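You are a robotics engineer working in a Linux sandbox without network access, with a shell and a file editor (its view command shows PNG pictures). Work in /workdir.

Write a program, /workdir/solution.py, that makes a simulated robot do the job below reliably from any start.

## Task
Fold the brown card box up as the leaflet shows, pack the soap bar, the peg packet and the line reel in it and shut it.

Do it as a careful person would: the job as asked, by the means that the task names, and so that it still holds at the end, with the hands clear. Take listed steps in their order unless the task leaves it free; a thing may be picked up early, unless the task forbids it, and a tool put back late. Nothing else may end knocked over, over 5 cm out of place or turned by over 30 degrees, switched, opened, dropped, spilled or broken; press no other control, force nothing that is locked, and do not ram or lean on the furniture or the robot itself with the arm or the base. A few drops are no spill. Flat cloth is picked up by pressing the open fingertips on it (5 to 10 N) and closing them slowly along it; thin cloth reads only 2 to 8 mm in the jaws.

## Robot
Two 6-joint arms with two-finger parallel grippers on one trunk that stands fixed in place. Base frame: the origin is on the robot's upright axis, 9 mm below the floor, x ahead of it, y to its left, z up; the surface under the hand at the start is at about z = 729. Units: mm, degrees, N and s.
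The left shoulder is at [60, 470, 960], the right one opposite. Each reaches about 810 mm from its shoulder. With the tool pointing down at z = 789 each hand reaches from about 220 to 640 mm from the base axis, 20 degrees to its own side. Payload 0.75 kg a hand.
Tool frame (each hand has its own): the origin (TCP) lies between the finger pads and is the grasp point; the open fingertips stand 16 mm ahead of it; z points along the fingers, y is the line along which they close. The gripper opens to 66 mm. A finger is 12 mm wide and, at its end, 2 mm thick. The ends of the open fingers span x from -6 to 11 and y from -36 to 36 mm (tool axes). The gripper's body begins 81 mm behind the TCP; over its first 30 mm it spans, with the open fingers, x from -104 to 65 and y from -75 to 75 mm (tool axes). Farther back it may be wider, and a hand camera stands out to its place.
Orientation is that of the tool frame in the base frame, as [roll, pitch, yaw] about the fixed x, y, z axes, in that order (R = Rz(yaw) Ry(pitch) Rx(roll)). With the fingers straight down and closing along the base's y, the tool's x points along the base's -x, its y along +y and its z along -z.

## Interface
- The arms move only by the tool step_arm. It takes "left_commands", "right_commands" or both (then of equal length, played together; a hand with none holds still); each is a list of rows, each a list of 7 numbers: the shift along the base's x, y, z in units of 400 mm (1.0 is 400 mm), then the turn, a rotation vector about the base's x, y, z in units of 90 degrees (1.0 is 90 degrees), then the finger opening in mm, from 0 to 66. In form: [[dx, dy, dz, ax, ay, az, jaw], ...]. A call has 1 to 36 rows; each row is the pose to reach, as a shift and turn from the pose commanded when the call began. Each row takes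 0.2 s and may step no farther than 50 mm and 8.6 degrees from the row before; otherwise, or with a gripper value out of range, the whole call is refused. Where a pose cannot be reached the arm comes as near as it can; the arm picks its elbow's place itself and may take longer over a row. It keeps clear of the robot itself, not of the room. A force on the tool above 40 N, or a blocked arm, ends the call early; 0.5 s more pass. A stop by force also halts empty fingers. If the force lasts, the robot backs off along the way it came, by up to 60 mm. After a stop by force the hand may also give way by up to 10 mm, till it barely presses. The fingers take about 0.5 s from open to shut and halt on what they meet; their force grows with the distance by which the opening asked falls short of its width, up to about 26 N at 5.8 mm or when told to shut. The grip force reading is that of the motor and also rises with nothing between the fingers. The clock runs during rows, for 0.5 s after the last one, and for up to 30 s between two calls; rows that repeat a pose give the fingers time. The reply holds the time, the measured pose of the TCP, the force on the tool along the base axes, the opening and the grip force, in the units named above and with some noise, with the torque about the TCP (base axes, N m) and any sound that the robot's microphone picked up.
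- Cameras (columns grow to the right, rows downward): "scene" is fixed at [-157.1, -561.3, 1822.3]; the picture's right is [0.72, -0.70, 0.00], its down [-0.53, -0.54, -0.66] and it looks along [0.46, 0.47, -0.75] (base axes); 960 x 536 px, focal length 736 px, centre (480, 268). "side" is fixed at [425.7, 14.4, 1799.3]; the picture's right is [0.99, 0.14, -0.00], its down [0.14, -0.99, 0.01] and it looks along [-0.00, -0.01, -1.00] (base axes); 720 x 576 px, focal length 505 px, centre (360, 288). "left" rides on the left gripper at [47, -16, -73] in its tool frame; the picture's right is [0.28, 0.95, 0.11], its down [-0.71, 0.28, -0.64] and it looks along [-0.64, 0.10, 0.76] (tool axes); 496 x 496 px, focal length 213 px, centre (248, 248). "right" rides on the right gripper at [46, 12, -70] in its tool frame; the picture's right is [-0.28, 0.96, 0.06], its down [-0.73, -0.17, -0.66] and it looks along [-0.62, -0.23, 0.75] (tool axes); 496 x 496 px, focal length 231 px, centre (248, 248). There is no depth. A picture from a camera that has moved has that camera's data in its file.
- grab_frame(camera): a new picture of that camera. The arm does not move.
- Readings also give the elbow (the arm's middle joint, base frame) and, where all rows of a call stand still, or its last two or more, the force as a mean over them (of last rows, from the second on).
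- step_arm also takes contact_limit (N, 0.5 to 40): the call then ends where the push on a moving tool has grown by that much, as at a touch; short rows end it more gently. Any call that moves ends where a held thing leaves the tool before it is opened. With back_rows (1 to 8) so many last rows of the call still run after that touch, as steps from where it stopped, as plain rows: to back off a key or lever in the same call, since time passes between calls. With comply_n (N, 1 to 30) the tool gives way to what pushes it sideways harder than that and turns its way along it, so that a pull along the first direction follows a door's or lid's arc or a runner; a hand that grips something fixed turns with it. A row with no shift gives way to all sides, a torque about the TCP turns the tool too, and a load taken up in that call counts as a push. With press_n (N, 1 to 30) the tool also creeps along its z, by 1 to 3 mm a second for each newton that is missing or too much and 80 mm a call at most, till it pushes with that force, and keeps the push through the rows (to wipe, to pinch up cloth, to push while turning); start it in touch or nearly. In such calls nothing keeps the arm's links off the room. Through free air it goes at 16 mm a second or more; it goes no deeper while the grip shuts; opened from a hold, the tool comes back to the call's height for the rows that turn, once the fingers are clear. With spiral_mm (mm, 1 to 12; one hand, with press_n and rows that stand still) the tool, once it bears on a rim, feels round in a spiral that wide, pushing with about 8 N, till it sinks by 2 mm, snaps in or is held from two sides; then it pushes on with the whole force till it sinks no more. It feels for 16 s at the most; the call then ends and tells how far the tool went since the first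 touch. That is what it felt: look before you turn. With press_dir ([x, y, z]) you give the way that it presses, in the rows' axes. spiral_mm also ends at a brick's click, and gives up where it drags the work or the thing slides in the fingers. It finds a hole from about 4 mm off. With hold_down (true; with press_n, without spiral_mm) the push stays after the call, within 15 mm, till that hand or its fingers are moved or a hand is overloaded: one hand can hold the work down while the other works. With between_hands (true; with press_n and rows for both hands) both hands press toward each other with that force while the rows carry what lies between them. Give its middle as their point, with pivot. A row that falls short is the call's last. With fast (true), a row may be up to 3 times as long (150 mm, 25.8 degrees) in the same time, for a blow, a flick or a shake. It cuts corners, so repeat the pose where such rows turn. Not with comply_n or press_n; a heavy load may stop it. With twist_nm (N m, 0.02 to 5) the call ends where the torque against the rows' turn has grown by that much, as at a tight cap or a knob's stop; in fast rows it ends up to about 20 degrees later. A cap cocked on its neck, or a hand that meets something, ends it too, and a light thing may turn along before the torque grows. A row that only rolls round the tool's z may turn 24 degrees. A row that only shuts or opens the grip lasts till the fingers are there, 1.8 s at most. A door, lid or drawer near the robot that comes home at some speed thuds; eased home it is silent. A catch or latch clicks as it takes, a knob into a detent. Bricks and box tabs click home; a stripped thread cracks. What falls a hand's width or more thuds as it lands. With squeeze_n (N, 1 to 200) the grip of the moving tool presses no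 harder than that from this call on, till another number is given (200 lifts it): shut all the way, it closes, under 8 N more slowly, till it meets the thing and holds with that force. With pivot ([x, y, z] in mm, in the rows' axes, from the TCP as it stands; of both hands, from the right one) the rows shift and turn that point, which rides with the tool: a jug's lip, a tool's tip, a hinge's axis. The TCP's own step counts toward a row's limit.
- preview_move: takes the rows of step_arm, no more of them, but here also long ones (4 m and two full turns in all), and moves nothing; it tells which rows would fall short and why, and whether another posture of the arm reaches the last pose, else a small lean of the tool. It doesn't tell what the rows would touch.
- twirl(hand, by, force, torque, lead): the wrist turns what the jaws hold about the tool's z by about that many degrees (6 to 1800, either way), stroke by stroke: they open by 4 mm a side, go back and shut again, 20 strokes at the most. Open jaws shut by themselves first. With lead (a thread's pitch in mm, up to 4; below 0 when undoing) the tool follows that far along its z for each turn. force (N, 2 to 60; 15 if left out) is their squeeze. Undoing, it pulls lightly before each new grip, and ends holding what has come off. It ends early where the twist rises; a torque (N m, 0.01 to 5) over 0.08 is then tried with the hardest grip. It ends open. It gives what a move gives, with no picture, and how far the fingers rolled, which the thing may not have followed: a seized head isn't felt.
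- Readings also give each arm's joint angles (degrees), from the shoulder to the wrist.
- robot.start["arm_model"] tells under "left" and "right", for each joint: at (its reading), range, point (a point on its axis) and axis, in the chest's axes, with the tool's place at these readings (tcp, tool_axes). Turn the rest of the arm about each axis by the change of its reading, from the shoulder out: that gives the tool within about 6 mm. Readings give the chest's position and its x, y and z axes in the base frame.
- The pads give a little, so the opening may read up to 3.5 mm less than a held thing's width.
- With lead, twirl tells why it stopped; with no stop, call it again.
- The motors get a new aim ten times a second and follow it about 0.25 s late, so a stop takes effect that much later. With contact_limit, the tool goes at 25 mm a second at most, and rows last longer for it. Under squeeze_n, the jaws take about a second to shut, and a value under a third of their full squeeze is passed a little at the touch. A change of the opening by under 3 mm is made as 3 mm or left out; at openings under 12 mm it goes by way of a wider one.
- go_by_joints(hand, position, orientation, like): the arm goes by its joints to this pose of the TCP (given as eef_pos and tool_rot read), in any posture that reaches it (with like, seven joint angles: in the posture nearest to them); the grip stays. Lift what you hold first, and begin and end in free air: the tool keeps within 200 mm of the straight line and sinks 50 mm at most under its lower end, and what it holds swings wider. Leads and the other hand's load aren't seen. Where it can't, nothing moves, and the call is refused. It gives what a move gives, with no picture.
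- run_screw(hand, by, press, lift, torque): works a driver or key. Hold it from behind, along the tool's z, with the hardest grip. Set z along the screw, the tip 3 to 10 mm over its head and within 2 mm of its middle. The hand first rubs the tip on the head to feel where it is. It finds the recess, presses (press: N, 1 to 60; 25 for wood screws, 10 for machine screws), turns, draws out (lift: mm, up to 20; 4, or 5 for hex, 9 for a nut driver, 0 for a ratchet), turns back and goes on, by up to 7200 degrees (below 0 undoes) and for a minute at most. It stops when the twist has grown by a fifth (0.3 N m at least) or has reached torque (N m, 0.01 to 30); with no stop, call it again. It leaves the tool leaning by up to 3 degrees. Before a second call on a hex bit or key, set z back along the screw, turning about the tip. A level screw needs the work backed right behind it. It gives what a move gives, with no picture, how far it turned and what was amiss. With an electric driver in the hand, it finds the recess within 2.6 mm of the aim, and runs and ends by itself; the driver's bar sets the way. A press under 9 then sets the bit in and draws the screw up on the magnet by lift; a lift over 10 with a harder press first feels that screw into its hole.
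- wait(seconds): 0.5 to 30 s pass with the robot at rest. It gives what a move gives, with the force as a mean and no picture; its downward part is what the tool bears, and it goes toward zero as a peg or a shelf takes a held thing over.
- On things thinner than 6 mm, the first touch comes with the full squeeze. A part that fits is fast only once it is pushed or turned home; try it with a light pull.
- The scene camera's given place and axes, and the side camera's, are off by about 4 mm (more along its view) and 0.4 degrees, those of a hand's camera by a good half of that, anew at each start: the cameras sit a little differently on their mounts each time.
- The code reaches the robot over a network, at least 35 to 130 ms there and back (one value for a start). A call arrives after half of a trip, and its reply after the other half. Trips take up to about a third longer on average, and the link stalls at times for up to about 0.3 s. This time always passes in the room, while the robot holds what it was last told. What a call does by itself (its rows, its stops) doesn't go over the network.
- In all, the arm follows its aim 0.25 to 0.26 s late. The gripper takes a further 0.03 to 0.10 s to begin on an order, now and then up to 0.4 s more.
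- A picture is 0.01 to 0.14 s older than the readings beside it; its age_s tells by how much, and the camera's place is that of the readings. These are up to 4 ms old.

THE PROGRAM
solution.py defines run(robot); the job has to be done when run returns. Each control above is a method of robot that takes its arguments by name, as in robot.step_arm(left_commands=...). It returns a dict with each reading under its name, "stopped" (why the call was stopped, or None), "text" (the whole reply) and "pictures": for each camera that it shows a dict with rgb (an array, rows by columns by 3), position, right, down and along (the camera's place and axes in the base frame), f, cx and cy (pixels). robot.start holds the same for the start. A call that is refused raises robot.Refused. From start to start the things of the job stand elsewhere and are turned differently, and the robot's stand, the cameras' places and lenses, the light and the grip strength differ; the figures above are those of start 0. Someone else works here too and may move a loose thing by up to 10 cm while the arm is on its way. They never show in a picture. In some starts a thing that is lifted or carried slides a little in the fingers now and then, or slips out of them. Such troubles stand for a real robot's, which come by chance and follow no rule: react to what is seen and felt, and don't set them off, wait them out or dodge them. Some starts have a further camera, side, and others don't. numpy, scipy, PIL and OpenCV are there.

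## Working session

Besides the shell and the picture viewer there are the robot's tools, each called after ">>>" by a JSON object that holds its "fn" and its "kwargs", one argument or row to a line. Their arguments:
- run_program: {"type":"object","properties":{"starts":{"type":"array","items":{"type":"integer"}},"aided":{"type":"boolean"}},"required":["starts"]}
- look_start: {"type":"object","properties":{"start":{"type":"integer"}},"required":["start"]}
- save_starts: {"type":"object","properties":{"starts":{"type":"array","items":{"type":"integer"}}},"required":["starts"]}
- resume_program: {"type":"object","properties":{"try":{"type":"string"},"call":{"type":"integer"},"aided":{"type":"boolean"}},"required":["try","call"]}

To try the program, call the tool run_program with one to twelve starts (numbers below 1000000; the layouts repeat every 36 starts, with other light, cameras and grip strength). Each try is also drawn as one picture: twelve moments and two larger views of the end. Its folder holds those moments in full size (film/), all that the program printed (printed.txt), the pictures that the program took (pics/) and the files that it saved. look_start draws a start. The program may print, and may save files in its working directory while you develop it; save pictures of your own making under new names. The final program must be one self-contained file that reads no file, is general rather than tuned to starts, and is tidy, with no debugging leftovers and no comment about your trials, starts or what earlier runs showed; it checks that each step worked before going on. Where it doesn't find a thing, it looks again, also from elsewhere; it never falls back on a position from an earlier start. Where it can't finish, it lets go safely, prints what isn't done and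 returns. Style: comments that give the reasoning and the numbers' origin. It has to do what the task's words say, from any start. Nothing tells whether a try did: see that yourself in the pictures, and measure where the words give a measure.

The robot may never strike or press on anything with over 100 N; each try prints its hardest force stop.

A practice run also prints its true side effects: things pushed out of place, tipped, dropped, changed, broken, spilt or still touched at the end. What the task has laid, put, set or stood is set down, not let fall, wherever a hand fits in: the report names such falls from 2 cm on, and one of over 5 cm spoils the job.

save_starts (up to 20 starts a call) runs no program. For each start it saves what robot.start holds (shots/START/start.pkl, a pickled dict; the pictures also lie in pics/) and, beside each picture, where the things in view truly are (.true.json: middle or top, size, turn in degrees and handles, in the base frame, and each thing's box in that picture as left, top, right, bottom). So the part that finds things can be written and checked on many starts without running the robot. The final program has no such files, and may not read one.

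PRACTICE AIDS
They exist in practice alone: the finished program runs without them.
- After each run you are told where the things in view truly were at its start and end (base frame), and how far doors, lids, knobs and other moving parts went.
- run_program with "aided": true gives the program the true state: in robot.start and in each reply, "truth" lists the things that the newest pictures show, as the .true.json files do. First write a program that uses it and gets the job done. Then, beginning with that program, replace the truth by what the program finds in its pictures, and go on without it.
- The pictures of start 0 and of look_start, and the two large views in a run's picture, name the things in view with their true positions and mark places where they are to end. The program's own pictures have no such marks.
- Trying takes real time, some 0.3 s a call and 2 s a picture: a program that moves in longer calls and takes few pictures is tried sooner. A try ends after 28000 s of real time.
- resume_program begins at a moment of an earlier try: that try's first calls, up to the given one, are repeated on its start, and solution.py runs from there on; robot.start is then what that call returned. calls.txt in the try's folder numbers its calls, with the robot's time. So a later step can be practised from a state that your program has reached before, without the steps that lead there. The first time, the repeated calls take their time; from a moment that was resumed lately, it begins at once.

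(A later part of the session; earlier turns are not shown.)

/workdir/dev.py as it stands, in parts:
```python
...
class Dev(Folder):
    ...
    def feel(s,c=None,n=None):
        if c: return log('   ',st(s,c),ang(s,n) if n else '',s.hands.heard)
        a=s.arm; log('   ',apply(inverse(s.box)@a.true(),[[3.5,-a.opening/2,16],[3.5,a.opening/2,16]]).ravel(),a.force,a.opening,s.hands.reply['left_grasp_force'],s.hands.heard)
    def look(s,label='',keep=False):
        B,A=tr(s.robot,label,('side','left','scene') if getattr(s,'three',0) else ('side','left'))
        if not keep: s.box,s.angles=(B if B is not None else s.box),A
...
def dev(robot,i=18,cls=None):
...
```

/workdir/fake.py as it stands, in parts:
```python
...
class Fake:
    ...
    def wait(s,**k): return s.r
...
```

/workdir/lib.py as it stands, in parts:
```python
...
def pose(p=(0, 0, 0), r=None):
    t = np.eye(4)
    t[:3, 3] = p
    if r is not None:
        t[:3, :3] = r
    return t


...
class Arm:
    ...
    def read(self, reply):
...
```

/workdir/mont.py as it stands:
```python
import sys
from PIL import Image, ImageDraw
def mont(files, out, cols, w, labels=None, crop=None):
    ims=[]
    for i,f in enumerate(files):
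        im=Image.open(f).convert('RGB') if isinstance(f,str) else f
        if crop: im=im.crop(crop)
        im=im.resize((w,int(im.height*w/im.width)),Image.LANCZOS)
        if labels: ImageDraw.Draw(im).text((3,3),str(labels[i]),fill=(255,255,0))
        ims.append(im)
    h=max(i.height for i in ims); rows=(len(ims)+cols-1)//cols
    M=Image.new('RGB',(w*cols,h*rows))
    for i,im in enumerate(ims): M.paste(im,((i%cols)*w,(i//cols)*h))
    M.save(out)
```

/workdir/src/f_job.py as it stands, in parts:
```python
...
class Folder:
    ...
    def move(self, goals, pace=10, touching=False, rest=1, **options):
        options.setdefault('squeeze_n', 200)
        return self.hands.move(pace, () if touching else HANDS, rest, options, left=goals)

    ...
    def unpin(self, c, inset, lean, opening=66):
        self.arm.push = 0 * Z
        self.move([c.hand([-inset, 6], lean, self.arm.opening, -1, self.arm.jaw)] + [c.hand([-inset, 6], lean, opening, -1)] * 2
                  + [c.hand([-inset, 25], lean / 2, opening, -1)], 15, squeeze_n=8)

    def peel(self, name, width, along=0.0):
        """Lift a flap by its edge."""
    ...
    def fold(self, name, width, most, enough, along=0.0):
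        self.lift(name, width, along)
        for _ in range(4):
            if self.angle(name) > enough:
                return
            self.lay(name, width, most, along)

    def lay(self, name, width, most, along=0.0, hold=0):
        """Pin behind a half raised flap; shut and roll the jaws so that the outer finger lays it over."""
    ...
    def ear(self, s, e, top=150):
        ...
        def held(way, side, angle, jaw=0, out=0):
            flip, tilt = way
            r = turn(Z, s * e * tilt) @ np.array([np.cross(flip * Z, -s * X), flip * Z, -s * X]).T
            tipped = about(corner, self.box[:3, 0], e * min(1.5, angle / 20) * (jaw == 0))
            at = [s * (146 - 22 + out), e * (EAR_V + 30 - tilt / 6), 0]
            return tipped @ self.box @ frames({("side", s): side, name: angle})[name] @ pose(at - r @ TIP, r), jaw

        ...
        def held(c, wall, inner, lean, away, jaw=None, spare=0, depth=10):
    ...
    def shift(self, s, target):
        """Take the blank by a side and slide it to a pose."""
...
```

```bash
cd /workdir && cat src/f_job.py dev.py x/f1.py build.sh last.py
```

```text
# ---------------------------------------------------------------- the job

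TILTS = (0, -10, 10, -18, 18, -25, 25)
WORK = np.array([405.0, 330.0])


class Folder:
    def __init__(self, robot):
        self.robot = robot
        self.hands = Hands(robot)
        self.arm = self.hands.left
        self.box, self.angles = None, {}

    def angle(self, name):
        return self.angles.get(name, 0)

    def move(self, goals, pace=10, touching=False, rest=1, **options):
        options.setdefault('squeeze_n', 200)
        return self.hands.move(pace, () if touching else HANDS, rest, options, left=goals)

    def rim(self):
        t = panel_poses(self.box, self.angles)[EDGE_PANEL]
        return np.einsum("nij,nj->ni", t[:, :3, :3], EDGE_PLACE) + t[:, :3, 3]

    def travel(self, goal):
        shift, spin = gap(self.arm.true(), goal[0])
        near = np.linalg.norm(shift[:2]) < 25 and np.linalg.norm(spin) < 0.6
        return self.hands.travel("left", goal, 0 if near else self.rim()[:, 2].max() + 45)

    def strain(self, goals):
        rim = self.rim()
        p = np.concatenate([apply(inverse(goal), rim) for goal, _ in goals])[:, None]
        room = np.maximum(BLOCKS[..., 0] - p, p - BLOCKS[..., 1]).max(2).min()
        return self.arm.strain(goals, self.box[2, 3]) + 3 * max(0, 5 - room)

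    def tips(self, c):
        """Inner and outer fingertip in the plane across a crease: (outward, up)."""
        return apply(inverse(c.frame) @ self.arm.true(), [[c.corner, s * c.flip * self.arm.opening / 2, 16] for s in (-1, 1)])[:, 1:]

    def crease(self, name, path, along=0.0, tilts=TILTS):
        """The way to hold the hand at a crease that makes path(crease) easiest for the arm."""
        best = None
        for tilt in tilts:
            for flip in (1, -1):
                c = Crease(self.box, self.angles, name, along, tilt, flip)
                goals = path(c)
                cost = self.strain(goals) + abs(tilt) / 5 + abs(self.arm.posture(goals[0][0])[0] - self.arm.q).max() / 200
                if best is None or cost < best[0]:
                    best = cost, c, tilt, flip
        if best[0] < 12 or tilts is TILTS:
            self.note("crease", name, round(best[0], 1), best[2:])
        best[1].cost = best[0]
        return best[1]

    def drag(self, target):
        """Slide the blank under a fingertip."""
        for _ in range(6):
            shift = np.r_[target - self.box[:2, 3], 0]
            if np.linalg.norm(shift) < 12:
                return
            at = apply(self.box, [0, 0, 17])
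            down = (pose(at, turn(Z, heading(at - self.arm.shoulder)) @ np.diag([-1.0, 1, -1])), 0)
            self.travel(lifted(down, 8))
            self.move(down, 4, True)
            self.arm.push = -6 * Z
            self.move([down, (pose(shift) @ down[0], 0)], 15, True)
            self.feel()
            self.arm.push = 0 * Z
            self.move((pose(shift + 30 * Z) @ down[0], 0), 15)
            self.look("dragged")

    def settle(self, goal, within=0.8):
        """Repeat a move in free air until the friction's leftover is small."""
        for _ in range(3):
            if np.linalg.norm(apply(self.arm.true(), TIP) - apply(goal[0], TIP)) < within:
                break
            self.move(goal)

    def pin(self, down, force=16):
        self.travel(lifted(down, 5))
        self.settle(lifted(down, 4))
        self.move(down, 4, True, 0)
        self.arm.push = -force * Z
        self.move([down, down], 4, True, 0)

    def unpin(self, c, inset, lean, opening=66):
        self.arm.push = 0 * Z
        self.move([c.hand([-inset, 6], lean, self.arm.opening, -1, self.arm.jaw)] + [c.hand([-inset, 6], lean, opening, -1)] * 2
                  + [c.hand([-inset, 25], lean / 2, opening, -1)], 15, squeeze_n=8)

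    def peel(self, name, width, along=0.0):
        """Lift a flap by its edge."""
        begin = max(0, self.angle(name))
        edge = polar(width, begin, CARD / 2)
        inset = min(2.5 if name == "inner" else 15, 62.5 - edge[0])
        flat = begin < 3
        for top in (48, 42, 36, 28, 20):
            c = self.crease(name, lambda c: [c.hand([-inset, 1], lean, inset + edge[0] - 8, -1) for lean in np.linspace(0, top, 7)], along, (0,) if flat else TILTS)
            if c.cost < 12:
                break
        opening = min(66, inset + edge[0] + 4 + begin / 4)
        self.pin(c.hand([-inset, 1], -1.5, opening, -1))
        lean = -2
        span = inset + edge[0] - 1.5
        if flat:
            card = self.tips(c)[0, 1]
            self.move([c.hand([-inset, 1], -1.5, span, -1)] * 2 + [c.hand([-inset, 3], -5, span, -1)], 20, True, 0)
            lean = np.degrees((self.tips(c)[1, 1] - card) / span)
            self.note(round(lean, 1))
        else:
            self.move([c.hand([-inset, 1], lean, span + 1, -1)], 20, True, 0)
        self.move([c.hand([-inset, 1], lean, span, -1, self.arm.jaw)] + [c.hand([-inset, 1], lean, span, -1, span - 9)] * 2, 20, True, 0, squeeze_n=8)
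        self.feel(c)
        left = self.arm.opening + 1 - edge[0]
        high = max(0, edge[1] + 1)
        goals = []
        for f in np.linspace(0, 1, int(top / 6) + 2)[1:] ** 1.2:
            line = polar(width, begin + f * (top + 2) * (1 + left / width), CARD / 2) + [left, -1.4]
            span = np.sqrt(line @ line - high ** 2)
            lean = heading(line) - heading([span, high])
            goals.append(c.pinned(inset, lean, span - 1)[0])
        self.move([(g, span - 9) for g in goals], 20, True, 0, squeeze_n=9)
        self.feel(c, name)
        self.unpin(c, inset, lean)
        self.look("free")

    def lift(self, name, width, along=0.0):
        for _ in range(7):
            if self.angle(name) > 38:
                return
            self.peel(name, width, along)
        raise Failed("not raised")

    def fold(self, name, width, most, enough, along=0.0):
        self.lift(name, width, along)
        for _ in range(4):
            if self.angle(name) > enough:
                return
            self.lay(name, width, most, along)

    def lay(self, name, width, most, along=0.0, hold=0):
        """Pin behind a half raised flap; shut and roll the jaws so that the outer finger lays it over."""
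        begin = self.angle(name)
        edge = polar(width, begin, CARD / 2)
        inset = min(60 - max(edge[0], 2), 50)

        def course(top):
            end = min(most, 90 + top + np.degrees(np.arcsin(min(1, (inset * np.cos(np.radians(top)) - 2) / (width + 2)))))
            for angle in np.linspace(begin, end, 16):
                lean = top * np.clip((angle - 65) / (end - 75), 0, 1)
                line = polar(1, lean)
                if angle - lean < 90:
                    yield angle, lean, (polar(width, angle, CARD / 2) + [inset, -CARD / 2]) @ line
                else:
                    normal = polar(0, angle, 1)
                    yield angle, lean, (CARD / 2 - normal @ [-inset, CARD / 2]) / (normal @ line)

        top = min(45, 80 - inset)
        while True:
            c = self.crease(name, lambda c: [c.pinned(inset, lean, o) for _, lean, o in list(course(top))[::3]], along)
            if c.cost < 12 or top < 20:
                break
            top -= 6
        steps = list(course(top))
        self.note(np.round([inset, *steps[-1]]))
        self.pin(c.hand([-inset, 1], 0, min(66, steps[0][2] + 10), -1), 15)
        self.move([c.pinned(inset, lean, o) for _, lean, o in steps], 20, True, 1, squeeze_n=18)
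        if hold:
            self.robot.wait(seconds=hold)
        self.feel(c, name)
        back = [step for step in steps[::-2] if step[0] > 0.5 * steps[-1][0]]
        self.move([c.pinned(inset, lean, o) for _, lean, o in back] + [c.pinned(inset, back[-1][1], 66)], 20, True, 0)
        self.arm.push = 0 * Z
        self.move([c.hand([-inset, 8], back[-1][1], 66, -1), c.hand([-min(inset, 28), 25], 0, 66, -1)], 15)
        self.look("laid")

    def ear(self, s, e, top=150):
        name = ("ear", s, e)
        stands = self.angles["side", s]
        corner = apply(self.box, [s * HALF_U, e * EAR_V, 0])

        def held(way, side, angle, jaw=0, out=0):
            flip, tilt = way
            r = turn(Z, s * e * tilt) @ np.array([np.cross(flip * Z, -s * X), flip * Z, -s * X]).T
            tipped = about(corner, self.box[:3, 0], e * min(1.5, angle / 20) * (jaw == 0))
            at = [s * (146 - 22 + out), e * (EAR_V + 30 - tilt / 6), 0]
            return tipped @ self.box @ frames({("side", s): side, name: angle})[name] @ pose(at - r @ TIP, r), jaw

        def above(way, angle, jaw):
            return lifted((pose(held(way, stands, angle, jaw, 22)[0][:3, 3], held(way, 86, angle, jaw)[0][:3, :3]), jaw), 16)

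        now, side = self.angles.get(name, 0), 77
        cost = lambda way: self.strain([above(way, now, 40)] + [held(way, side, a) for a in np.linspace(now, top, 8)]) + abs(way[1]) / 10
        way = min([(flip, tilt) for flip in (1, -1) for tilt in (0, 15, 30)], key=cost)
        self.note(name, way, cost(way))
        self.travel(above(way, now, 40))
        self.move([held(way, side, now, 40)], 10)
        self.move([held(way, side, now)] * 3 + [held(way, side, a) for a in np.linspace(now, top, 22)], 20, True)
        self.look("over", keep=True)
        rest = 0.6 * top - 10
        self.move([held(way, side, a) for a in np.linspace(top, rest, 10)] + [held(way, side, rest, 20)] * 2 + [lifted(above(way, rest, 20), 12)], 20)
        self.look("ear")

    def tuck(self, last=205, drift=20):
        """Take the inner wall across its width, roll it over the ears and shut the jaws on the double wall."""
        front = self.angle("front")
        slope = front + self.angle("top") + self.angle("inner")
        first = max(slope - 184, -66)

        def held(c, wall, inner, lean, away, jaw=None, spare=0, depth=10):
            apex = polar(WALL + 6.8, wall) - [away, 0]
            edge = apex + polar(49.7, inner)
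            line = polar(1, lean)
            span = (apex - edge) @ line + CARD
            tip = edge + polar(depth, lean - 90) - spare * line
            tip[1] = max(tip[1], 12)
            return c.hand(tip, lean, span + 2 * spare, -1, span - 9 if jaw is None else jaw)

        def roll(c):
            keys = np.array([[front, slope, 0], [66, 178, 5], [80, 185, drift - 5], [90, last, drift]])
            steps = np.array([np.interp(np.arange(13), [0, 6, 9, 12], k) for k in keys.T]).T
            return [held(c, wall, inner, first + inner - slope, away) for wall, inner, away in steps]

        c = self.crease("front", roll)
        self.travel(held(c, front, slope, first, 0, 66, 7, -12))
        self.move([held(c, front, slope, first, 0, 66, 7)])
        self.feel(c, "front")
        self.move([held(c, front, slope, first, 0)] * 7, 20, True, 0, squeeze_n=14)
        self.feel(c, "front")
        for k in range(4):
            self.move(roll(c)[1 + 3 * k:4 + 3 * k], 20, True, 0, squeeze_n=14)
            self.feel(c, "front")
        lean = first + last - slope
        for k in range(4):
            self.move([held(c, 90, last + (270 - last) * f, lean * max(0, 1 - 1.3 * f), drift + 5 * min(1, 3 * f)) for f in (3 * k + np.arange(1, 4)) / 12], 20, True, 0, squeeze_n=9)
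            self.feel(c, "front")
        self.move([held(c, 90, 270, 0, drift + 5, 0)] * 3, 20, True)
        self.feel(c, "front")
        self.look("tucked", keep=True)
        self.arm.push = -15 * Z
        self.move([lifted(held(c, 90, 270, 0, drift + 5, 0), -3)] * 3, 20, True)
        self.feel(c, "front")
        self.arm.push = 0 * Z
        self.move([c.hand([-drift - 8, 14], 0, 0), c.hand([-drift - 8, 14], 0, 30), c.hand([-drift - 8, 14], 0, 30), c.hand([-drift - 8, 80], 0, 30)])
        self.look("free")

    def shift(self, s, target):
        """Take the blank by a side and slide it to a pose."""
        name = ("side", s)
        a = self.angles[name]
        held = lambda c, jaw=0, r=25: c.hand(polar(r, a), a - 90, 0, 0, jaw)
        c = self.crease(name, lambda c: [held(c)])
        self.travel(held(c, 40, 60))
        self.move([held(c, 40)] + [held(c)] * 3)
        way = target @ inverse(self.box)
        c.frame = way @ c.frame
        self.move([held(c)], 12)
        self.move([held(c, 30)] * 2 + [held(c, 30, 70)])
        self.look("shifted")

import pickle
np.set_printoptions(precision=1,suppress=True,linewidth=200)
def log(*a):
    with open('log.txt','a') as f: print(*a,file=f)
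DOWN=np.diag([-1.,1,-1])
def draw(view,panels,place=None,s=2,col=(0,255,255),img=None):
    place=view.place if place is None else place
    im=cv2.resize(view.rgb,None,fx=s,fy=s,interpolation=cv2.INTER_CUBIC) if img is None else img
    e=Edges(view,place,panels,2)
    for p,sc in zip(e.pixel,e.score): cv2.circle(im,tuple(int(round(a)) for a in (p+.5)*s-.5),1,col if sc[1:4].max()>.3 else (255,0,0),-1)
    return im
OFFS={18:{'left':[-0.09,0.0,-0.1,0.5,0.29,2.3],'right':[0.09,0.15,-0.38,-0.18,0.47,-1.19]}}
NAMES={'front wall':'front','wall top':'top','inner wall':'inner','back wall':'back','lid':'lid','lid flap':'flap','left side':('side',-1),'right side':('side',1),'left lid wing':('wing',-1),'right lid wing':('wing',1),
 'left front ear':('ear',-1,-1),'right front ear':('ear',1,-1),'left back ear':('ear',-1,1),'right back ear':('ear',1,1)}
def short(n): return n if isinstance(n,str) else n[0][0]+''.join('+' if k>0 else '-' for k in n[1:])
MID={'base':(0,0),'front':(0,-114.8),'top':(0,-143.6),'inner':(0,-172),'back':(0,114.7),'lid':(0,224.4)}
for s_ in (-1,1):
    MID['side',s_]=(122.1*s_,0); MID['ear',s_,-1]=(122.1*s_,-115.1); MID['ear',s_,1]=(122.1*s_,114.2)
def true_state(truth,A):
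    C={}
    for t in truth:
        n=t['name'].replace('brown card box ','')
        if n in NAMES: A[NAMES[n]]=t['now']; C[NAMES[n]]=t['centre']
        if n=='brown card box': C['base']=t['centre']
    F=frames(A); ks=[k for k in C if k in MID and (CUT[k][0] in C or k=='base')]
    if len(ks)<3: return None,C
    p=np.array([apply(F[k],[*MID[k],0]) for k in ks]); q=np.array([C[k] for k in ks])
    r=Rotation.align_vectors(q-q.mean(0),p-p.mean(0))[0].as_matrix()
    if r[2,2]>np.cos(np.radians(.8)): r=turn(Z,heading(r[:,0]))
    return pose(q.mean(0)-r@p.mean(0),r),C
def tr(robot,label,cams=('side','scene'),A={}):
    T=[]
    for c in cams:
        r=robot.grab_frame(camera=c); T+=r['truth']
        from PIL import Image
        tr.n=getattr(tr,'n',0)+1; Image.fromarray(r['pictures'][c]['rgb']).save(f't{tr.n:03d}_{c}_{label}.png')
    B,C=true_state(T,A)
    log(getattr(robot,'n','')-len(cams),label,None if B is None else f'{B[:3,3]} yaw {heading(B[:3,0]):.1f} tilt {np.degrees(np.arccos(min(1,B[2,2]))):.0f}',' '.join(f'{short(n)}={A[n]:.1f}'+'?'*(n not in C) for n in PANELS if n in A and abs(A[n])>.6))
    return B,dict(A)
def hand(p,toward,across,at=(3.5,0,16)):
    z=unit(toward); y=unit(np.asarray(across,float)-z*(z@across)); R=np.array([np.cross(y,z),y,z]).T
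    return pose(np.asarray(p,float)-R@at,R)
class Dev(Folder):
    def note(s,*a): log('  #',*[short(k) if isinstance(k,tuple) and k in CUT else k for k in a])
    def feel(s,c=None,n=None):
        if c: return log('   ',st(s,c),ang(s,n) if n else '',s.hands.heard)
        a=s.arm; log('   ',apply(inverse(s.box)@a.true(),[[3.5,-a.opening/2,16],[3.5,a.opening/2,16]]).ravel(),a.force,a.opening,s.hands.reply['left_grasp_force'],s.hands.heard)
    def look(s,label='',keep=False):
        B,A=tr(s.robot,label,('side','left','scene') if getattr(s,'three',0) else ('side','left'))
        if not keep: s.box,s.angles=(B if B is not None else s.box),A
class Tap:
    """robot wrapper: saves the program's state before each call, keyed by the last motion's time, for resume_program"""
    def __init__(s,robot): s.r=robot; s.start=robot.start; s.Refused=robot.Refused; s.J=None; s.last=None; s.n=0
    def save(s):
        if s.J is None or s.last is None or type(s.r).__name__=='Fake': return
        st=({h:dict(a.__dict__) for h,a in s.J.hands.arms.items()},{k:v for k,v in s.J.__dict__.items() if k not in ('robot','hands','arm','eyes') and not callable(v)},s.n,
            {k:v for k,v in s.J.eyes.__dict__.items() if k not in ('robot','hands')} if hasattr(s.J,'eyes') else {})
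        pickle.dump(st,open(key(s.last),'wb'))
    def __getattr__(s,n):
        def f(**k):
            s.n+=1; r=getattr(s.r,n)(**k)
            if 'left_eef_pos' in r: s.last=r
            return r
        return f
def key(r): return '/workdir/state/'+'_'.join(f'{a:.0f}' for a in [r['t'],*np.array(r['left_eef_pos'])/5])+'.pkl'
def dev(robot,i=18,cls=None):
    import glob
    robot=Tap(robot); J=(cls or Dev)(robot); robot.J=J
    if i in OFFS:
        for h in HANDS: J.hands.arms[h].error[:6]=OFFS[i][h]
    if robot.start['t']>1:
        me=np.array([robot.start['t'],*np.array(robot.start['left_eef_pos'])/5])
        f=min(glob.glob('/workdir/state/*'),key=lambda f:abs(np.array(f[15:-4].split('_'),float)-me)@[.2,1,1,1])
        arms,job,robot.n,eyes=pickle.load(open(f,'rb')); log('resumed',f[15:-4],me)
        for h in HANDS: J.hands.arms[h].__dict__.update(arms[h])
        J.__dict__.update(job)
        if eyes: J.eyes.__dict__.update(eyes)
    play=J.hands.play
    def play2(*a,**k): r=play(*a,**k); robot.save(); return r
    J.hands.play=play2
    J.fake=type(robot.r).__name__=='Fake'
    return J

def run(robot):
    try: main(robot)
    except Failed as e: log('FAILED',e)
def ang(J,n):
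    a={}; true_state(J.robot.grab_frame(camera='left')['truth'],a); return a.get(n) if n not in('top','front','inner') else [a.get(k) for k in('front','top','inner')]
def st(J,c):
    A=J.arm; t=apply(inverse(c.frame)@A.true(),[[c.corner,s*c.flip*A.opening/2,16] for s in (-1,1)])
    return f"in {t[0,1]:.1f},{t[0,2]:.1f} out {t[1,1]:.1f},{t[1,2]:.1f} ({heading(t[1,1:]):.1f}) F {A.force} o {A.opening} g {J.hands.reply['left_grasp_force']}"
def main(robot):
    J=dev(robot); J.look('begin')
    for h in (5,25,30): J.lay(('side',1),WALL,143,hold=h)
    J.robot.wait(seconds=30); J.look('later')
#!/bin/bash
# build.sh [script]: library + (dev helpers + script) -> solution.py ; lib.py = library alone
cd /workdir; cat src/*.py > lib.py
if [ -n "$1" ]; then cat lib.py dev.py $1 > solution.py; else cp lib.py solution.py; fi
python3 -c "import ast;ast.parse(open('solution.py').read())"
# last.py pattern cols width [crop] : log + montage of the newest run's tNNN pictures
import sys,glob,os
from mont import *
d=max(glob.glob('/workdir/runs/*'),key=os.path.basename)
if os.path.exists(d+'/log.txt'): print(open(d+'/log.txt').read()[-9000:])
if len(sys.argv)>1:
    f=sorted(sum([glob.glob(d+'/t*'+p+'*.png') for p in sys.argv[1].split(',')],[]))
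    mont(f,'/workdir/v/a.png',int(sys.argv[2]),int(sys.argv[3]),[os.path.basename(x)[5:-4] for x in f],eval(sys.argv[4]) if len(sys.argv)>4 else None)
```

```bash
cd /workdir && ls v | head -80; ls runs/050_start18 | head -40; cat runs/050_start18/log.txt; tail -30 runs/050_start18/calls.txt
```

```text
a.png
b.png
calls.txt
film
film.png
log.txt
pics
printed.txt
solution.py
t001_side_begin.png
t002_left_begin.png
t003_side_laid.png
t004_left_laid.png
t005_side_laid.png
t006_left_laid.png
t007_side_laid.png
t008_left_laid.png
t009_side_later.png
t010_left_later.png
resumed 236_104_64_154 [236.1 103.9  64.  154.4]
160 begin [403.9 346.7 719.8] yaw -10.1 tilt 0 s-=82.8 e--=-8.6 s+=42.8 e++=0.8
  # crease s+ 13.8 (10, 1)
  # crease s+ 5.2 (25, 1)
  # [ 22. 143.  39.  14.]
    in -18.7,3.7 out -8.7,11.8 (126.3) F [ 8.2  0.6 16. ] o 12.9 g 3.0 133.9 
173 laid [397.5 349.  720. ] yaw -10.5 tilt 0 s-=82.7 e--=-8.6 e-+=-8.6 s+=77.6
  # crease s+ 5.1 (25, 1)
  # [ 48. 143.  32.  31.]
    in -45.0,2.9 out -18.8,19.4 (134.1) F [ 6.8  0.8 16.2] o 30.9 g 4.1 136.5 
186 laid [393.6 349.3 720. ] yaw -10.6 tilt 0 s-=82.7 e--=-8.6 e-+=-8.6 s+=81.3 e+-=-0.9 e++=-0.9
  # crease s+ 5.1 (25, 1)
  # [ 50. 143.  30.  33.]
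    in -47.7,2.9 out -18.3,20.0 (132.4) F [ 6.9  0.6 14.8] o 34.0 g 1.9 135.4 
196 laid [389.7 349.7 720. ] yaw -10.9 tilt 0 s-=82.7 e--=-8.6 e-+=-8.6 s+=81.3 e+-=-1.3 e++=-1.3
199 later [389.7 349.7 720. ] yaw -10.9 tilt 0 s-=82.7 e--=-8.6 e-+=-8.6 s+=81.3 e+-=-1.3 e++=-1.3
172 256.6 s step_arm
173 258.2 s step_arm
174 258.2 s grab_frame
175 258.5 s grab_frame
176 261.5 s step_arm
177 262.4 s step_arm
178 263.6 s step_arm
179 264.6 s step_arm
180 265.6 s step_arm
181 266.5 s step_arm
182 271.0 s step_arm
183 296.6 s wait
184 296.6 s grab_frame
185 299.0 s step_arm
186 300.8 s step_arm
187 300.8 s grab_frame
188 301.1 s grab_frame
189 303.9 s step_arm
190 304.6 s step_arm
191 305.6 s step_arm
192 309.8 s step_arm
193 340.3 s wait
194 340.4 s grab_frame
195 342.8 s step_arm
196 344.6 s step_arm
197 344.6 s grab_frame
198 344.9 s grab_frame
199 375.6 s wait
200 375.6 s grab_frame
201 375.9 s grab_frame
```

View /workdir/start0/pics/000_scene.png

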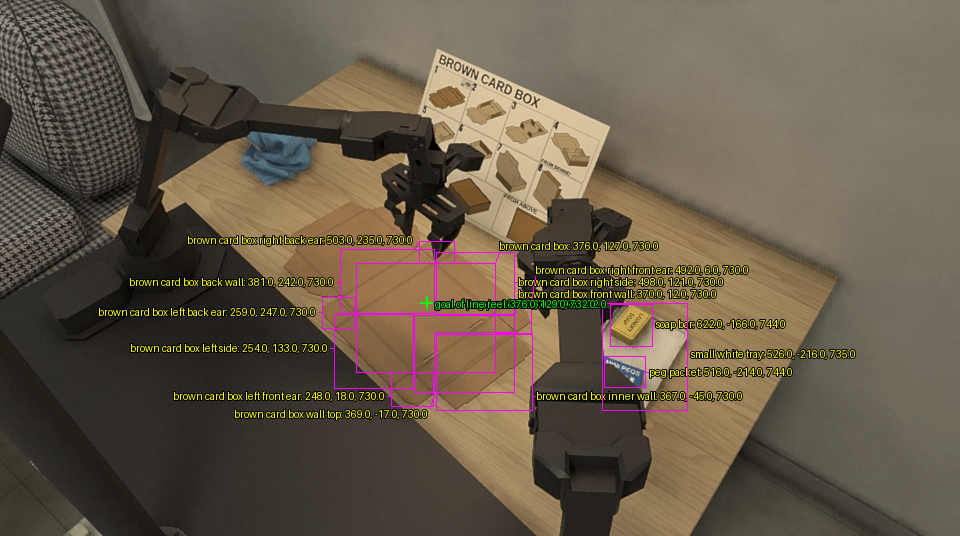

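```bash
cd /workdir && python3 - <<'E'
import re
s=open('src/f_job.py').read()
s=s.replace("def ear(self, s, e, top=150):","def ear(self, s, e, top=135, tip=5):")
s=s.replace("e * min(1.5, angle / 20) * (jaw == 0))","e * tip * np.interp(angle - now, [0, 12, 130], [0, 0.6, 1]) * (jaw == 0))")
s=s.replace("now, side = self.angles.get(name, 0), 77","now, side = self.angles.get(name, 0), stands + 2")
s=s.replace("""        self.look("over", keep=True)
        rest = 0.6 * top - 10
        self.move([held(way, side, a) for a in np.linspace(top, rest, 10)] + [held(way, side, rest, 20)] * 2""","""        self.robot.wait(seconds=6)
        self.look("over", keep=True)
        rest = 0.6 * top - 3
        self.move([held(way, side, a, 0.01) for a in np.linspace(top, rest, 10)] + [held(way, side, rest, 20)] * 2""")
open('src/f_job.py','w').write(s)
E
cat > x/f1.py <<'E'
def main(robot):
    J=dev(robot); J.look('begin')
    J.shift(1,pose([405,330,J.box[2,3]]))
    for s,e in ((1,-1),(1,1),(-1,1),(-1,-1)): J.ear(s,e)
E
./build.sh x/f1.py
```

```text
(no output)
```

>>> {"fn": "resume_program", "kwargs": {
  "try": "050_start18",
  "call": 196,
  "aided": true
}}

```text
start 18: the program ran to its end; ended at 456 s after 45 calls; force stops 0; side effects: none; picture: runs/051_start18/film.png
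truly, at the start (base frame, mm): brown card box middle [392.0, 46.0, 720.0], turned -4.0 degrees; soap bar middle [319.0, -212.0, 734.0], turned 91.0 degrees; brown card box inside top [392.0, 48.0, 721.0], turned -4.0 degrees; peg packet middle [422.0, -238.0, 734.0], turned -42.0 degrees; line reel middle [489.0, -291.0, 734.0], turned 123.0 degrees; small white tray middle [406.0, -248.0, 725.0], turned -103.0 degrees; brown card box inner wall middle [381.0, -126.0, 720.0], turned to -0.0 degrees (shut 90.0, open 0.0); brown card box left side middle [270.0, 54.0, 720.0], turned to 0.0 degrees (shut 90.0, open 0.0); brown card box wall top middle [382.0, -97.0, 720.0], turned to -0.0 degrees (shut 90.0, open 0.0); brown card box back wall middle [399.0, 161.0, 720.0], turned to -0.0 degrees (shut 90.0, open 0.0); brown card box left back ear middle [278.0, 168.0, 720.0], turned to 0.0 degrees (shut 90.0, open 0.0); brown card box front wall middle [384.0, -69.0, 720.0], turned to -0.0 degrees (shut 90.0, open 0.0); brown card box left front ear middle [263.0, -61.0, 720.0], turned to -0.0 degrees (shut 90.0, open 0.0); brown card box right side middle [514.0, 38.0, 720.0], turned to 0.0 degrees (shut 90.0, open 0.0); brown card box right front ear middle [506.0, -77.0, 720.0], turned to -0.0 degrees (shut 90.0, open 0.0); brown card box right back ear middle [521.0, 152.0, 720.0], turned to 0.0 degrees (shut 90.0, open 0.0)
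truly, at the end (base frame, mm): brown card box middle [423.0, 339.0, 720.0], turned -5.0 degrees; soap bar middle [319.0, -212.0, 734.0], turned 91.0 degrees; brown card box inside top [423.0, 340.0, 721.0], turned -5.0 degrees; peg packet middle [422.0, -238.0, 734.0], turned -42.0 degrees; line reel middle [489.0, -291.0, 734.0], turned 123.0 degrees; brown card box left front ear middle [345.0, 253.0, 748.0], turned to 78.7 degrees (shut 90.0, open 0.0); brown card box front wall middle [414.0, 224.0, 720.0], turned to 0.7 degrees (shut 90.0, open 0.0); brown card box left side middle [324.0, 347.0, 745.0], turned to 84.1 degrees (shut 90.0, open 0.0); brown card box wall top middle [411.0, 195.0, 720.0], turned to -0.0 degrees (shut 90.0, open 0.0); brown card box inner wall middle [409.0, 167.0, 721.0], turned to -0.0 degrees (shut 90.0, open 0.0); brown card box right front ear middle [490.0, 239.0, 751.0], turned to 74.1 degrees (shut 90.0, open 0.0); brown card box left back ear middle [360.0, 436.0, 748.0], turned to 78.6 degrees (shut 90.0, open 0.0); brown card box right side middle [525.0, 330.0, 745.0], turned to 77.6 degrees (shut 90.0, open 0.0); brown card box back wall middle [433.0, 453.0, 720.0], turned to -0.0 degrees (shut 90.0, open 0.0); brown card box right back ear middle [506.0, 425.0, 751.0], turned to 74.7 degrees (shut 90.0, open 0.0); small white tray middle [406.0, -248.0, 725.0], turned -103.0 degrees
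truly, parts that move: brown card box inner wall turns from 90 (shut) to 0 (open) degrees: -0 at the start, -0 to -0 on the way, -0 at the end; brown card box left side turns from 90 (shut) to 0 (open) degrees: 0 at the start, 0 to 91.8 on the way, 84.1 at the end; brown card box wall top turns from 90 (shut) to 0 (open) degrees: -0 at the start, -0.1 to -0 on the way, -0 at the end; brown card box back wall turns from 90 (shut) to 0 (open) degrees: -0 at the start, -1.6 to 1.1 on the way, -0 at the end; brown card box left back ear turns from 90 (shut) to 0 (open) degrees: 0 at the start, -8.6 to 133.5 on the way, 78.6 at the end; brown card box front wall turns from 90 (shut) to 0 (open) degrees: -0 at the start, -0 to 1.2 on the way, 0.7 at the end; brown card box left front ear turns from 90 (shut) to 0 (open) degrees: -0 at the start, -8.6 to 133.6 on the way, 78.7 at the end; brown card box right side turns from 90 (shut) to 0 (open) degrees: 0 at the start, 0 to 136.5 on the way, 77.6 at the end
```

```bash
cd /workdir && python3 last.py side 4 400 "(180,0,520,300)" | cut -c1-150 | grep -v "# crease"
```

```text
resumed 345_98_65_152 [344.6  98.3  65.  151.7]
196 begin [389.7 349.7 720. ] yaw -10.9 tilt 0 s-=82.7 e--=-8.6 e-+=-8.6 s+=81.3 e+-=-1.3 e++=-1.3
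202 shifted [404.7 330.9 720. ] yaw -0.6 tilt 0 s-=82.6 e--=-8.6 e-+=-8.6 s+=80.8 e+-=-1.3 e++=-1.3
  # e+- (1, 0) 0.0
209 over [404.5 336.4 720.5] yaw -1.6 tilt 0 s-=82.6 e--=-8.6 e-+=-8.6 s+=80.8 e+-=134.3 e++=-1.3
212 ear [417.4 347.9 720. ] yaw -10.6 tilt 0 front=0.9 s-=82.6 e--=-8.6 e-+=-8.6 s+=78.0 e+-=74.1 e++=-1.3
  # e++ (-1, 0) 0.0
218 over [418.5 347.1 721. ] yaw -11.2 tilt 0 front=1.0 back=-0.8 s-=82.6 e--=-8.6? e-+=-8.6 s+=81.4 e+-=74.1 e++=136.1
221 ear [425.1 336.8 720. ] yaw -5.0 tilt 0 front=0.9 s-=82.6 e--=-8.6? e-+=-8.6 s+=77.6 e+-=74.1 e++=74.7
  # e-+ (-1, 30) 3.0
227 over [423.9 334.7 721.7] yaw -5.1 tilt 1 front=1.2 back=-1.5 s-=90.1 e--=-8.6 e-+=133.5 s+=77.6 e+-=74.1 e++=74.7
230 ear [423.4 335.9 719.9] yaw -5.7 tilt 0 front=0.9 s-=83.9 e--=-8.6 e-+=78.7 s+=77.6 e+-=74.1 e++=74.7
  # e-- (1, 15) 1.5
236 over [423.1 339.1 721.7] yaw -5.5 tilt 1 front=0.8 back=1.1 s-=91.5 e--=133.6 e-+=78.6 s+=77.6 e+-=74.1 e++=74.7
239 ear [423.3 338.6 719.9] yaw -4.8 tilt 0 front=0.7 s-=84.1 e--=78.7 e-+=78.6 s+=77.6 e+-=74.1 e++=74.7
```

```bash
cd /workdir && python3 - <<'E'
s=open('src/f_job.py').read()
s=s.replace("def held(way, side, angle, jaw=0, out=0):","def held(way, side, angle, jaw=0, out=0, load=0):")
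s=s.replace("e * tip * np.interp(angle - now, [0, 12, 130], [0, 0.6, 1]) * (jaw == 0))","e * tip * np.interp(load, [0, 12, 130], [0, 0.6, 1]))")
s=s.replace("now, side = self.angles.get(name, 0), stands + 2","now, side = self.angles.get(name, 0), stands + 3")
s=s.replace("[held(way, side, a) for a in np.linspace(now, top, 22)]","[held(way, side, a, load=a - now) for a in np.linspace(now, top, 22)]")
s=s.replace("rest = 0.6 * top - 3","rest = 0.6 * top + 2")
s=s.replace("[held(way, side, a, 0.01) for a in np.linspace(top, rest, 10)]","[held(way, side, a, load=4 * (a - rest - 8)) for a in np.linspace(top, rest, 10)]")
s=s.replace("def fold(self, name, width, most, enough, along=0.0):","def fold(self, name, width, most, enough, along=0.0, hold=8):")
s=s.replace("self.lay(name, width, most, along)","self.lay(name, width, most, along, hold)")
open('src/f_job.py','w').write(s)
E
cat > x/f1.py <<'E'
def main(robot):
    J=dev(robot); J.look('begin')
    J.shift(1,pose([405,330,J.box[2,3]]))
    for s,e in ((1,-1),(1,1),(-1,1),(-1,-1)): J.ear(s,e)
    J.fold('inner',49.7,160,86)
E
./build.sh x/f1.py; grep -n "inner" runs/044_start18/solution.py | tail -5;  grep -n "inner" runs/048_start18/solution.py | tail -5; tail -12 runs/046_start18/solution.py
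```

```text
801:            edge = apex + polar(49.7, inner)
860:NAMES={'front wall':'front','wall top':'top','inner wall':'inner','back wall':'back','lid':'lid','lid flap':'flap','left side':('side',-1),'right side':('side',1),'left lid wing':('wing',-1),'right lid wing':('wing',1),
863:MID={'base':(0,0),'front':(0,-114.8),'top':(0,-143.6),'inner':(0,-172),'back':(0,114.7),'lid':(0,224.4)}
935:    a={}; true_state(J.robot.grab_frame(camera='left')['truth'],a); return a.get(n) if n not in('top','front','inner') else [a.get(k) for k in('front','top','inner')]
942:        J.box=pose([418,327,720]); J.look=lambda l,keep=False:J.angles.update({n:{'free':47}.get(l,70) for n in (('side',1),('side',-1),'front')},inner=85); J.look('free')
813:            edge = apex + polar(49.7, inner)
823:            return [held(c, wall, inner, first + inner - slope, away) for wall, inner, away in steps]
874:NAMES={'front wall':'front','wall top':'top','inner wall':'inner','back wall':'back','lid':'lid','lid flap':'flap','left side':('side',-1),'right side':('side',1),'left lid wing':('wing',-1),'right lid wing':('wing',1),
877:MID={'base':(0,0),'front':(0,-114.8),'top':(0,-143.6),'inner':(0,-172),'back':(0,114.7),'lid':(0,224.4)}
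949:    a={}; true_state(J.robot.grab_frame(camera='left')['truth'],a); return a.get(n) if n not in('top','front','inner') else [a.get(k) for k in('front','top','inner')]
    return f"in {t[0,1]:.1f},{t[0,2]:.1f} out {t[1,1]:.1f},{t[1,2]:.1f} ({heading(t[1,1:]):.1f}) F {A.force} o {A.opening} g {J.hands.reply['left_grasp_force']}"
def main(robot):
    J=dev(robot); J.look('begin')
    if J.fake:
        J.box=pose([408,340,720]); J.look=lambda l,keep=False:J.angles.update({n:{'free':47}.get(l,80) for n in (('side',1),('side',-1),'inner')}); J.look('free')
    for s in (-1,1): J.fold(('side',s),WALL,147)
    J.shift(1,pose([408,335,J.box[2,3]]))
    for e in (1,-1):
        for s in (1,-1): J.ear(s,e)
    J.fold('inner',49.7,130)
    J.lift('front',59.3)
    J.shift(1,pose([365,365,J.box[2,3]],turn(Z,-6)))
```

>>> {"fn": "resume_program", "kwargs": {
  "try": "050_start18",
  "call": 196,
  "aided": true
}}

```text
start 18: the program ran to its end; ended at 573 s after 114 calls; force stops 0; side effects: none; picture: runs/052_start18/film.png
truly, at the start (base frame, mm): brown card box middle [392.0, 46.0, 720.0], turned -4.0 degrees; soap bar middle [319.0, -212.0, 734.0], turned 91.0 degrees; brown card box inside top [392.0, 48.0, 721.0], turned -4.0 degrees; peg packet middle [422.0, -238.0, 734.0], turned -42.0 degrees; line reel middle [489.0, -291.0, 734.0], turned 123.0 degrees; small white tray middle [406.0, -248.0, 725.0], turned -103.0 degrees; brown card box inner wall middle [381.0, -126.0, 720.0], turned to -0.0 degrees (shut 90.0, open 0.0); brown card box left side middle [270.0, 54.0, 720.0], turned to 0.0 degrees (shut 90.0, open 0.0); brown card box wall top middle [382.0, -97.0, 720.0], turned to -0.0 degrees (shut 90.0, open 0.0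); brown card box back wall middle [399.0, 161.0, 720.0], turned to -0.0 degrees (shut 90.0, open 0.0); brown card box left back ear middle [278.0, 168.0, 720.0], turned to 0.0 degrees (shut 90.0, open 0.0); brown card box front wall middle [384.0, -69.0, 720.0], turned to -0.0 degrees (shut 90.0, open 0.0); brown card box left front ear middle [263.0, -61.0, 720.0], turned to -0.0 degrees (shut 90.0, open 0.0); brown card box right side middle [514.0, 38.0, 720.0], turned to 0.0 degrees (shut 90.0, open 0.0); brown card box right front ear middle [506.0, -77.0, 720.0], turned to -0.0 degrees (shut 90.0, open 0.0); brown card box right back ear middle [521.0, 152.0, 720.0], turned to 0.0 degrees (shut 90.0, open 0.0)
truly, at the end (base frame, mm): brown card box middle [398.0, 362.0, 720.0], turned -4.0 degrees; soap bar middle [319.0, -212.0, 734.0], turned 91.0 degrees; brown card box inside top [398.0, 364.0, 721.0], turned -4.0 degrees; peg packet middle [422.0, -238.0, 734.0], turned -42.0 degrees; line reel middle [489.0, -291.0, 734.0], turned 123.0 degrees; brown card box inner wall middle [388.0, 216.0, 745.0], turned to 90.1 degrees (shut 90.0, open 0.0); brown card box front wall middle [390.0, 248.0, 720.0], turned to 0.0 degrees (shut 90.0, open 0.0); brown card box right front ear middle [466.0, 266.0, 751.0], turned to 78.7 degrees (shut 90.0, open 0.0); brown card box left front ear middle [321.0, 276.0, 748.0], turned to 78.8 degrees (shut 90.0, open 0.0); brown card box right side middle [500.0, 355.0, 745.0], turned to 76.7 degrees (shut 90.0, open 0.0); brown card box left side middle [299.0, 369.0, 745.0], turned to 83.9 degrees (shut 90.0, open 0.0); small white tray middle [406.0, -248.0, 725.0], turned -103.0 degrees; brown card box right back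 ear middle [479.0, 448.0, 751.0], turned to 79.4 degrees (shut 90.0, open 0.0); brown card box left back ear middle [333.0, 458.0, 748.0], turned to 78.1 degrees (shut 90.0, open 0.0); brown card box back wall middle [406.0, 477.0, 720.0], turned to -0.1 degrees (shut 90.0, open 0.0); brown card box lid middle [413.0, 586.0, 720.0], turned to 0.0 degrees (shut 90.0, open 0.0)
truly, parts that move: brown card box inner wall turns from 90 (shut) to 0 (open) degrees: -0 at the start, -0 to 150.8 on the way, 90.1 at the end; brown card box left side turns from 90 (shut) to 0 (open) degrees: 0 at the start, 0 to 91.7 on the way, 83.9 at the end; brown card box wall top turns from 90 (shut) to 0 (open) degrees: -0 at the start, -0.2 to 9.8 on the way, 1.5 at the end; brown card box back wall turns from 90 (shut) to 0 (open) degrees: -0 at the start, -1.5 to 0.3 on the way, -0.1 at the end; brown card box left back ear turns from 90 (shut) to 0 (open) degrees: 0 at the start, -8.6 to 133.5 on the way, 78.1 at the end; brown card box front wall turns from 90 (shut) to 0 (open) degrees: -0 at the start, -0.4 to 1.2 on the way, 0 at the end; brown card box left front ear turns from 90 (shut) to 0 (open) degrees: -0 at the start, -8.6 to 134.2 on the way, 78.8 at the end; brown card box right side turns from 90 (shut) to 0 (open) degrees: 0 at the start, 0 to 81.3 on the way, 76.7 at the end
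```

```bash
cd /workdir && python3 last.py side 4 400 "(180,0,520,300)" | cut -c1-150 | grep -v "# crease"
```

```text
resumed 345_98_65_152 [344.6  98.3  65.  151.7]
196 begin [389.7 349.7 720. ] yaw -10.9 tilt 0 s-=82.7 e--=-8.6 e-+=-8.6 s+=81.3 e+-=-1.3 e++=-1.3
202 shifted [403.4 331.2 720. ] yaw -0.7 tilt 0 s-=82.6 e--=-8.6 e-+=-8.6 s+=80.5 e+-=-1.3 e++=-1.3
  # e+- (1, 0) 0.0
209 over [403.5 336.9 720.2] yaw -2.2 tilt 0 s-=82.6 e--=-8.6 e-+=-8.6 s+=80.7 e+-=134.1 e++=-1.3
212 ear [402.8 336.2 720. ] yaw -2.5 tilt 0 s-=82.6 e--=-8.6 e-+=-8.6 s+=77.7 e+-=78.9 e++=-1.3
  # e++ (-1, 0) 0.0
218 over [403.  335.  719.9] yaw -2.9 tilt 0 front=1.0 s-=82.6 e--=-8.6? e-+=-8.6 s+=79.5 e+-=78.7 e++=135.9
221 ear [402.  335.2 719.9] yaw -2.3 tilt 0 front=0.9 s-=82.6 e--=-8.6? e-+=-8.6 s+=76.7 e+-=78.7 e++=80.0
  # e-+ (-1, 30) 3.0
227 over [399.8 333.7 721.7] yaw -2.2 tilt 1 front=1.2 back=-1.4 s-=90.7 e--=-8.6 e-+=133.5 s+=76.7 e+-=78.7 e++=79.8
230 ear [399.3 336.6 719.9] yaw -2.5 tilt 0 front=0.9 s-=83.8 e--=-8.6 e-+=78.6 s+=76.7 e+-=78.7 e++=79.8
  # e-- (1, 15) 1.5
236 over [398.4 339.9 720.2] yaw -2.8 tilt 0 front=0.8 s-=91.3 e--=134.2 e-+=78.5 s+=76.7 e+-=78.7 e++=79.8
239 ear [399.1 339.  719.8] yaw -2.4 tilt 0 front=0.8 s-=84.1 e--=78.9 e-+=78.5 s+=76.7 e+-=78.7 e++=79.8
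  # -4.4
    in 1.6,0.3 out 47.7,-3.1 (-3.8) F [ 1.9 -4.7 21.8] o 46.2 g 10.0  
    in -0.1,3.2 out 31.9,36.1 (48.6) F [ 1.1 -4.7 20.2] o 45.9 g 7.4 [-0.1, 5.8, 43.9] 
252 free [399.4 343.  719.8] yaw -2.9 tilt 0 inner=17.4 s-=84.0 e--=78.8 e-+=78.4 s+=76.7 e+-=78.6 e++=79.7
    in -1.5,1.4 out 46.3,-0.4 (-0.5) F [ 2.4 -3.3 16.4] o 47.9 g 5.3  
    in -0.1,3.7 out 29.9,35.8 (50.2) F [ 2.9 -4.4 17.1] o 43.9 g 5.8 [-0.1, 7.0, 61.2] 
262 free [399.8 345.7 719.8] yaw -3.3 tilt 0 inner=27.8 s-=84.0 e--=78.7 e-+=78.3 s+=76.7 e+-=78.5 e++=79.6
    in -1.9,1.5 out 41.2,-0.1 (-0.2) F [ 1.8 -3.4 16.6] o 43.2 g 6.7  
    in -0.0,3.7 out 26.4,31.6 (50.2) F [ 1.1 -3.4 19.4] o 38.4 g 5.6 [-0.1, 4.7, 73.8] 
274 free [400.  347.5 720. ] yaw -3.3 tilt 0 inner=35.4 s-=84.0 e--=78.6 e-+=78.3 s+=76.7 e+-=78.5 e++=79.6
    in -0.4,1.7 out 33.6,0.2 (0.4) F [ 1.9 -0.7 16.7] o 34.0 g 4.4  
    in -0.6,3.7 out 19.0,24.0 (51.7) F [ 3.6 -4.8 14.1] o 28.2 g 0.0 [-0.1, 7.9, 90.7] 
285 free [400.4 349.7 719.9] yaw -3.7 tilt 0 inner=45.1 s-=83.9 e--=78.5 e-+=78.2 s+=76.7 e+-=78.4 e++=79.5
  # [ 24. 152.  45.  12.]
    in -19.7,3.3 out -12.3,10.7 (139.0) F [ 1.1 -8.4 16.2] o 10.5 g 0.5 [-0.0, 8.5, 140.4] 
297 laid [398.9 358.2 719.8] yaw -3.9 tilt 0 top=1.4 inner=82.9 s-=83.9 e--=78.5 e-+=78.1 s+=76.7 e+-=78.3 e++=79.4
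  # [ 50. 160.  30.  22.]
    in -47.2,3.7 out -28.4,14.6 (152.7) F [ 2.4 -4.6 16.3] o 21.8 g 0.1 [0.0, 8.4, 150.8] 
308 laid [397.9 362.2 719.8] yaw -3.9 tilt 0 top=1.5 inner=90.1 s-=83.9 e--=78.8 e-+=78.1 s+=76.7 e+-=78.7 e++=79.4
```

```bash
cd /workdir && python3 - <<'E'
s=open('src/f_job.py').read()
s=s.replace("now, side = self.angles.get(name, 0), stands + 3","now, side = self.angles.get(name, 0), 88")
s=s.replace("""        self.feel(c, name)
        self.unpin(c, inset, lean)""","""        self.robot.wait(seconds=hold)
        self.feel(c, name)
        self.unpin(c, inset, lean)""")
s=s.replace("def peel(self, name, width, along=0.0):","def peel(self, name, width, along=0.0, hold=5):")
s=s.replace("""        self.move([held(c)], 12)
        self.move([held(c, 30)] * 2""","""        self.move([held(c)], 12)
        a = 92
        self.move([held(c)] * 3)
        a = 87
        self.move([held(c, 30)] * 2""")
open('src/f_job.py','w').write(s)
E
cat > x/f1.py <<'E'
def main(robot):
    J=dev(robot); J.look('begin')
    J.shift(1,pose([400,335,J.box[2,3]]))
    for i in range(4): J.peel('front',59.3,hold=8)
E
./build.sh x/f1.py; sed -n 306,310p runs/052_start18/calls.txt
```

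```text
306 568.9 s grab_frame
307 571.3 s step_arm
308 573.0 s step_arm
309 573.1 s grab_frame
310 573.3 s grab_frame
```

>>> {"fn": "resume_program", "kwargs": {
  "try": "052_start18",
  "call": 308,
  "aided": true
}}

```text
start 18: the program ran to its end; ended at 693 s after 65 calls; force stops 0; side effects: none; picture: runs/053_start18/film.png
truly, at the start (base frame, mm): brown card box middle [392.0, 46.0, 720.0], turned -4.0 degrees; soap bar middle [319.0, -212.0, 734.0], turned 91.0 degrees; brown card box inside top [392.0, 48.0, 721.0], turned -4.0 degrees; peg packet middle [422.0, -238.0, 734.0], turned -42.0 degrees; line reel middle [489.0, -291.0, 734.0], turned 123.0 degrees; small white tray middle [406.0, -248.0, 725.0], turned -103.0 degrees; brown card box inner wall middle [381.0, -126.0, 720.0], turned to -0.0 degrees (shut 90.0, open 0.0); brown card box left side middle [270.0, 54.0, 720.0], turned to 0.0 degrees (shut 90.0, open 0.0); brown card box wall top middle [382.0, -97.0, 720.0], turned to -0.0 degrees (shut 90.0, open 0.0); brown card box back wall middle [399.0, 161.0, 720.0], turned to -0.0 degrees (shut 90.0, open 0.0); brown card box left back ear middle [278.0, 168.0, 720.0], turned to 0.0 degrees (shut 90.0, open 0.0); brown card box front wall middle [384.0, -69.0, 720.0], turned to -0.0 degrees (shut 90.0, open 0.0); brown card box left front ear middle [263.0, -61.0, 720.0], turned to -0.0 degrees (shut 90.0, open 0.0); brown card box right side middle [514.0, 38.0, 720.0], turned to 0.0 degrees (shut 90.0, open 0.0); brown card box right front ear middle [506.0, -77.0, 720.0], turned to -0.0 degrees (shut 90.0, open 0.0); brown card box right back ear middle [521.0, 152.0, 720.0], turned to 0.0 degrees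 (shut 90.0, open 0.0)
truly, at the end (base frame, mm): brown card box middle [405.0, 378.0, 720.0], turned -3.0 degrees; soap bar middle [319.0, -212.0, 734.0], turned 91.0 degrees; brown card box inside top [405.0, 380.0, 721.0], turned -3.0 degrees; peg packet middle [422.0, -238.0, 734.0], turned -42.0 degrees; line reel middle [489.0, -291.0, 734.0], turned 123.0 degrees; brown card box wall top middle [399.0, 265.0, 769.0], turned to 0.9 degrees (shut 90.0, open 0.0); brown card box inner wall middle [400.0, 282.0, 788.0], turned to 73.5 degrees (shut 90.0, open 0.0); brown card box front wall middle [400.0, 278.0, 743.0], turned to 63.6 degrees (shut 90.0, open 0.0); brown card box right front ear middle [481.0, 287.0, 755.0], turned to 87.5 degrees (shut 90.0, open 0.0); brown card box left front ear middle [321.0, 295.0, 755.0], turned to 87.6 degrees (shut 90.0, open 0.0); brown card box right side middle [512.0, 372.0, 743.0], turned to 65.6 degrees (shut 90.0, open 0.0); brown card box left side middle [299.0, 384.0, 743.0], turned to 66.8 degrees (shut 90.0, open 0.0); brown card box right back ear middle [491.0, 465.0, 755.0], turned to 79.1 degrees (shut 90.0, open 0.0); brown card box left back ear middle [329.0, 474.0, 754.0], turned to 77.7 degrees (shut 90.0, open 0.0); brown card box back wall middle [411.0, 493.0, 720.0], turned to -0.0 degrees (shut 90.0, open 0.0); small white tray middle [406.0, -248.0, 725.0], turned -103.0 degrees
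truly, parts that move: brown card box inner wall turns from 90 (shut) to 0 (open) degrees: -0 at the start, -0 to 150.8 on the way, 73.5 at the end; brown card box left side turns from 90 (shut) to 0 (open) degrees: 0 at the start, 0 to 91.7 on the way, 66.8 at the end; brown card box wall top turns from 90 (shut) to 0 (open) degrees: -0 at the start, -0.2 to 9.8 on the way, 0.9 at the end; brown card box back wall turns from 90 (shut) to 0 (open) degrees: -0 at the start, -1.5 to 0.3 on the way, -0 at the end; brown card box left back ear turns from 90 (shut) to 0 (open) degrees: 0 at the start, -8.6 to 133.5 on the way, 77.7 at the end; brown card box front wall turns from 90 (shut) to 0 (open) degrees: -0 at the start, -0.4 to 110.6 on the way, 63.6 at the end; brown card box left front ear turns from 90 (shut) to 0 (open) degrees: -0 at the start, -8.6 to 152.4 on the way, 87.6 at the end; brown card box right side turns from 90 (shut) to 0 (open) degrees: 0 at the start, 0 to 91.4 on the way, 65.6 at the end
MOVE 630.8 stopped in row 6 (left hand): the held thing left the tool; the commanded pose is now the measured one []
MOVE 656.7 stopped in row 9 (left hand): the held thing left the tool; the commanded pose is now the measured one []
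```

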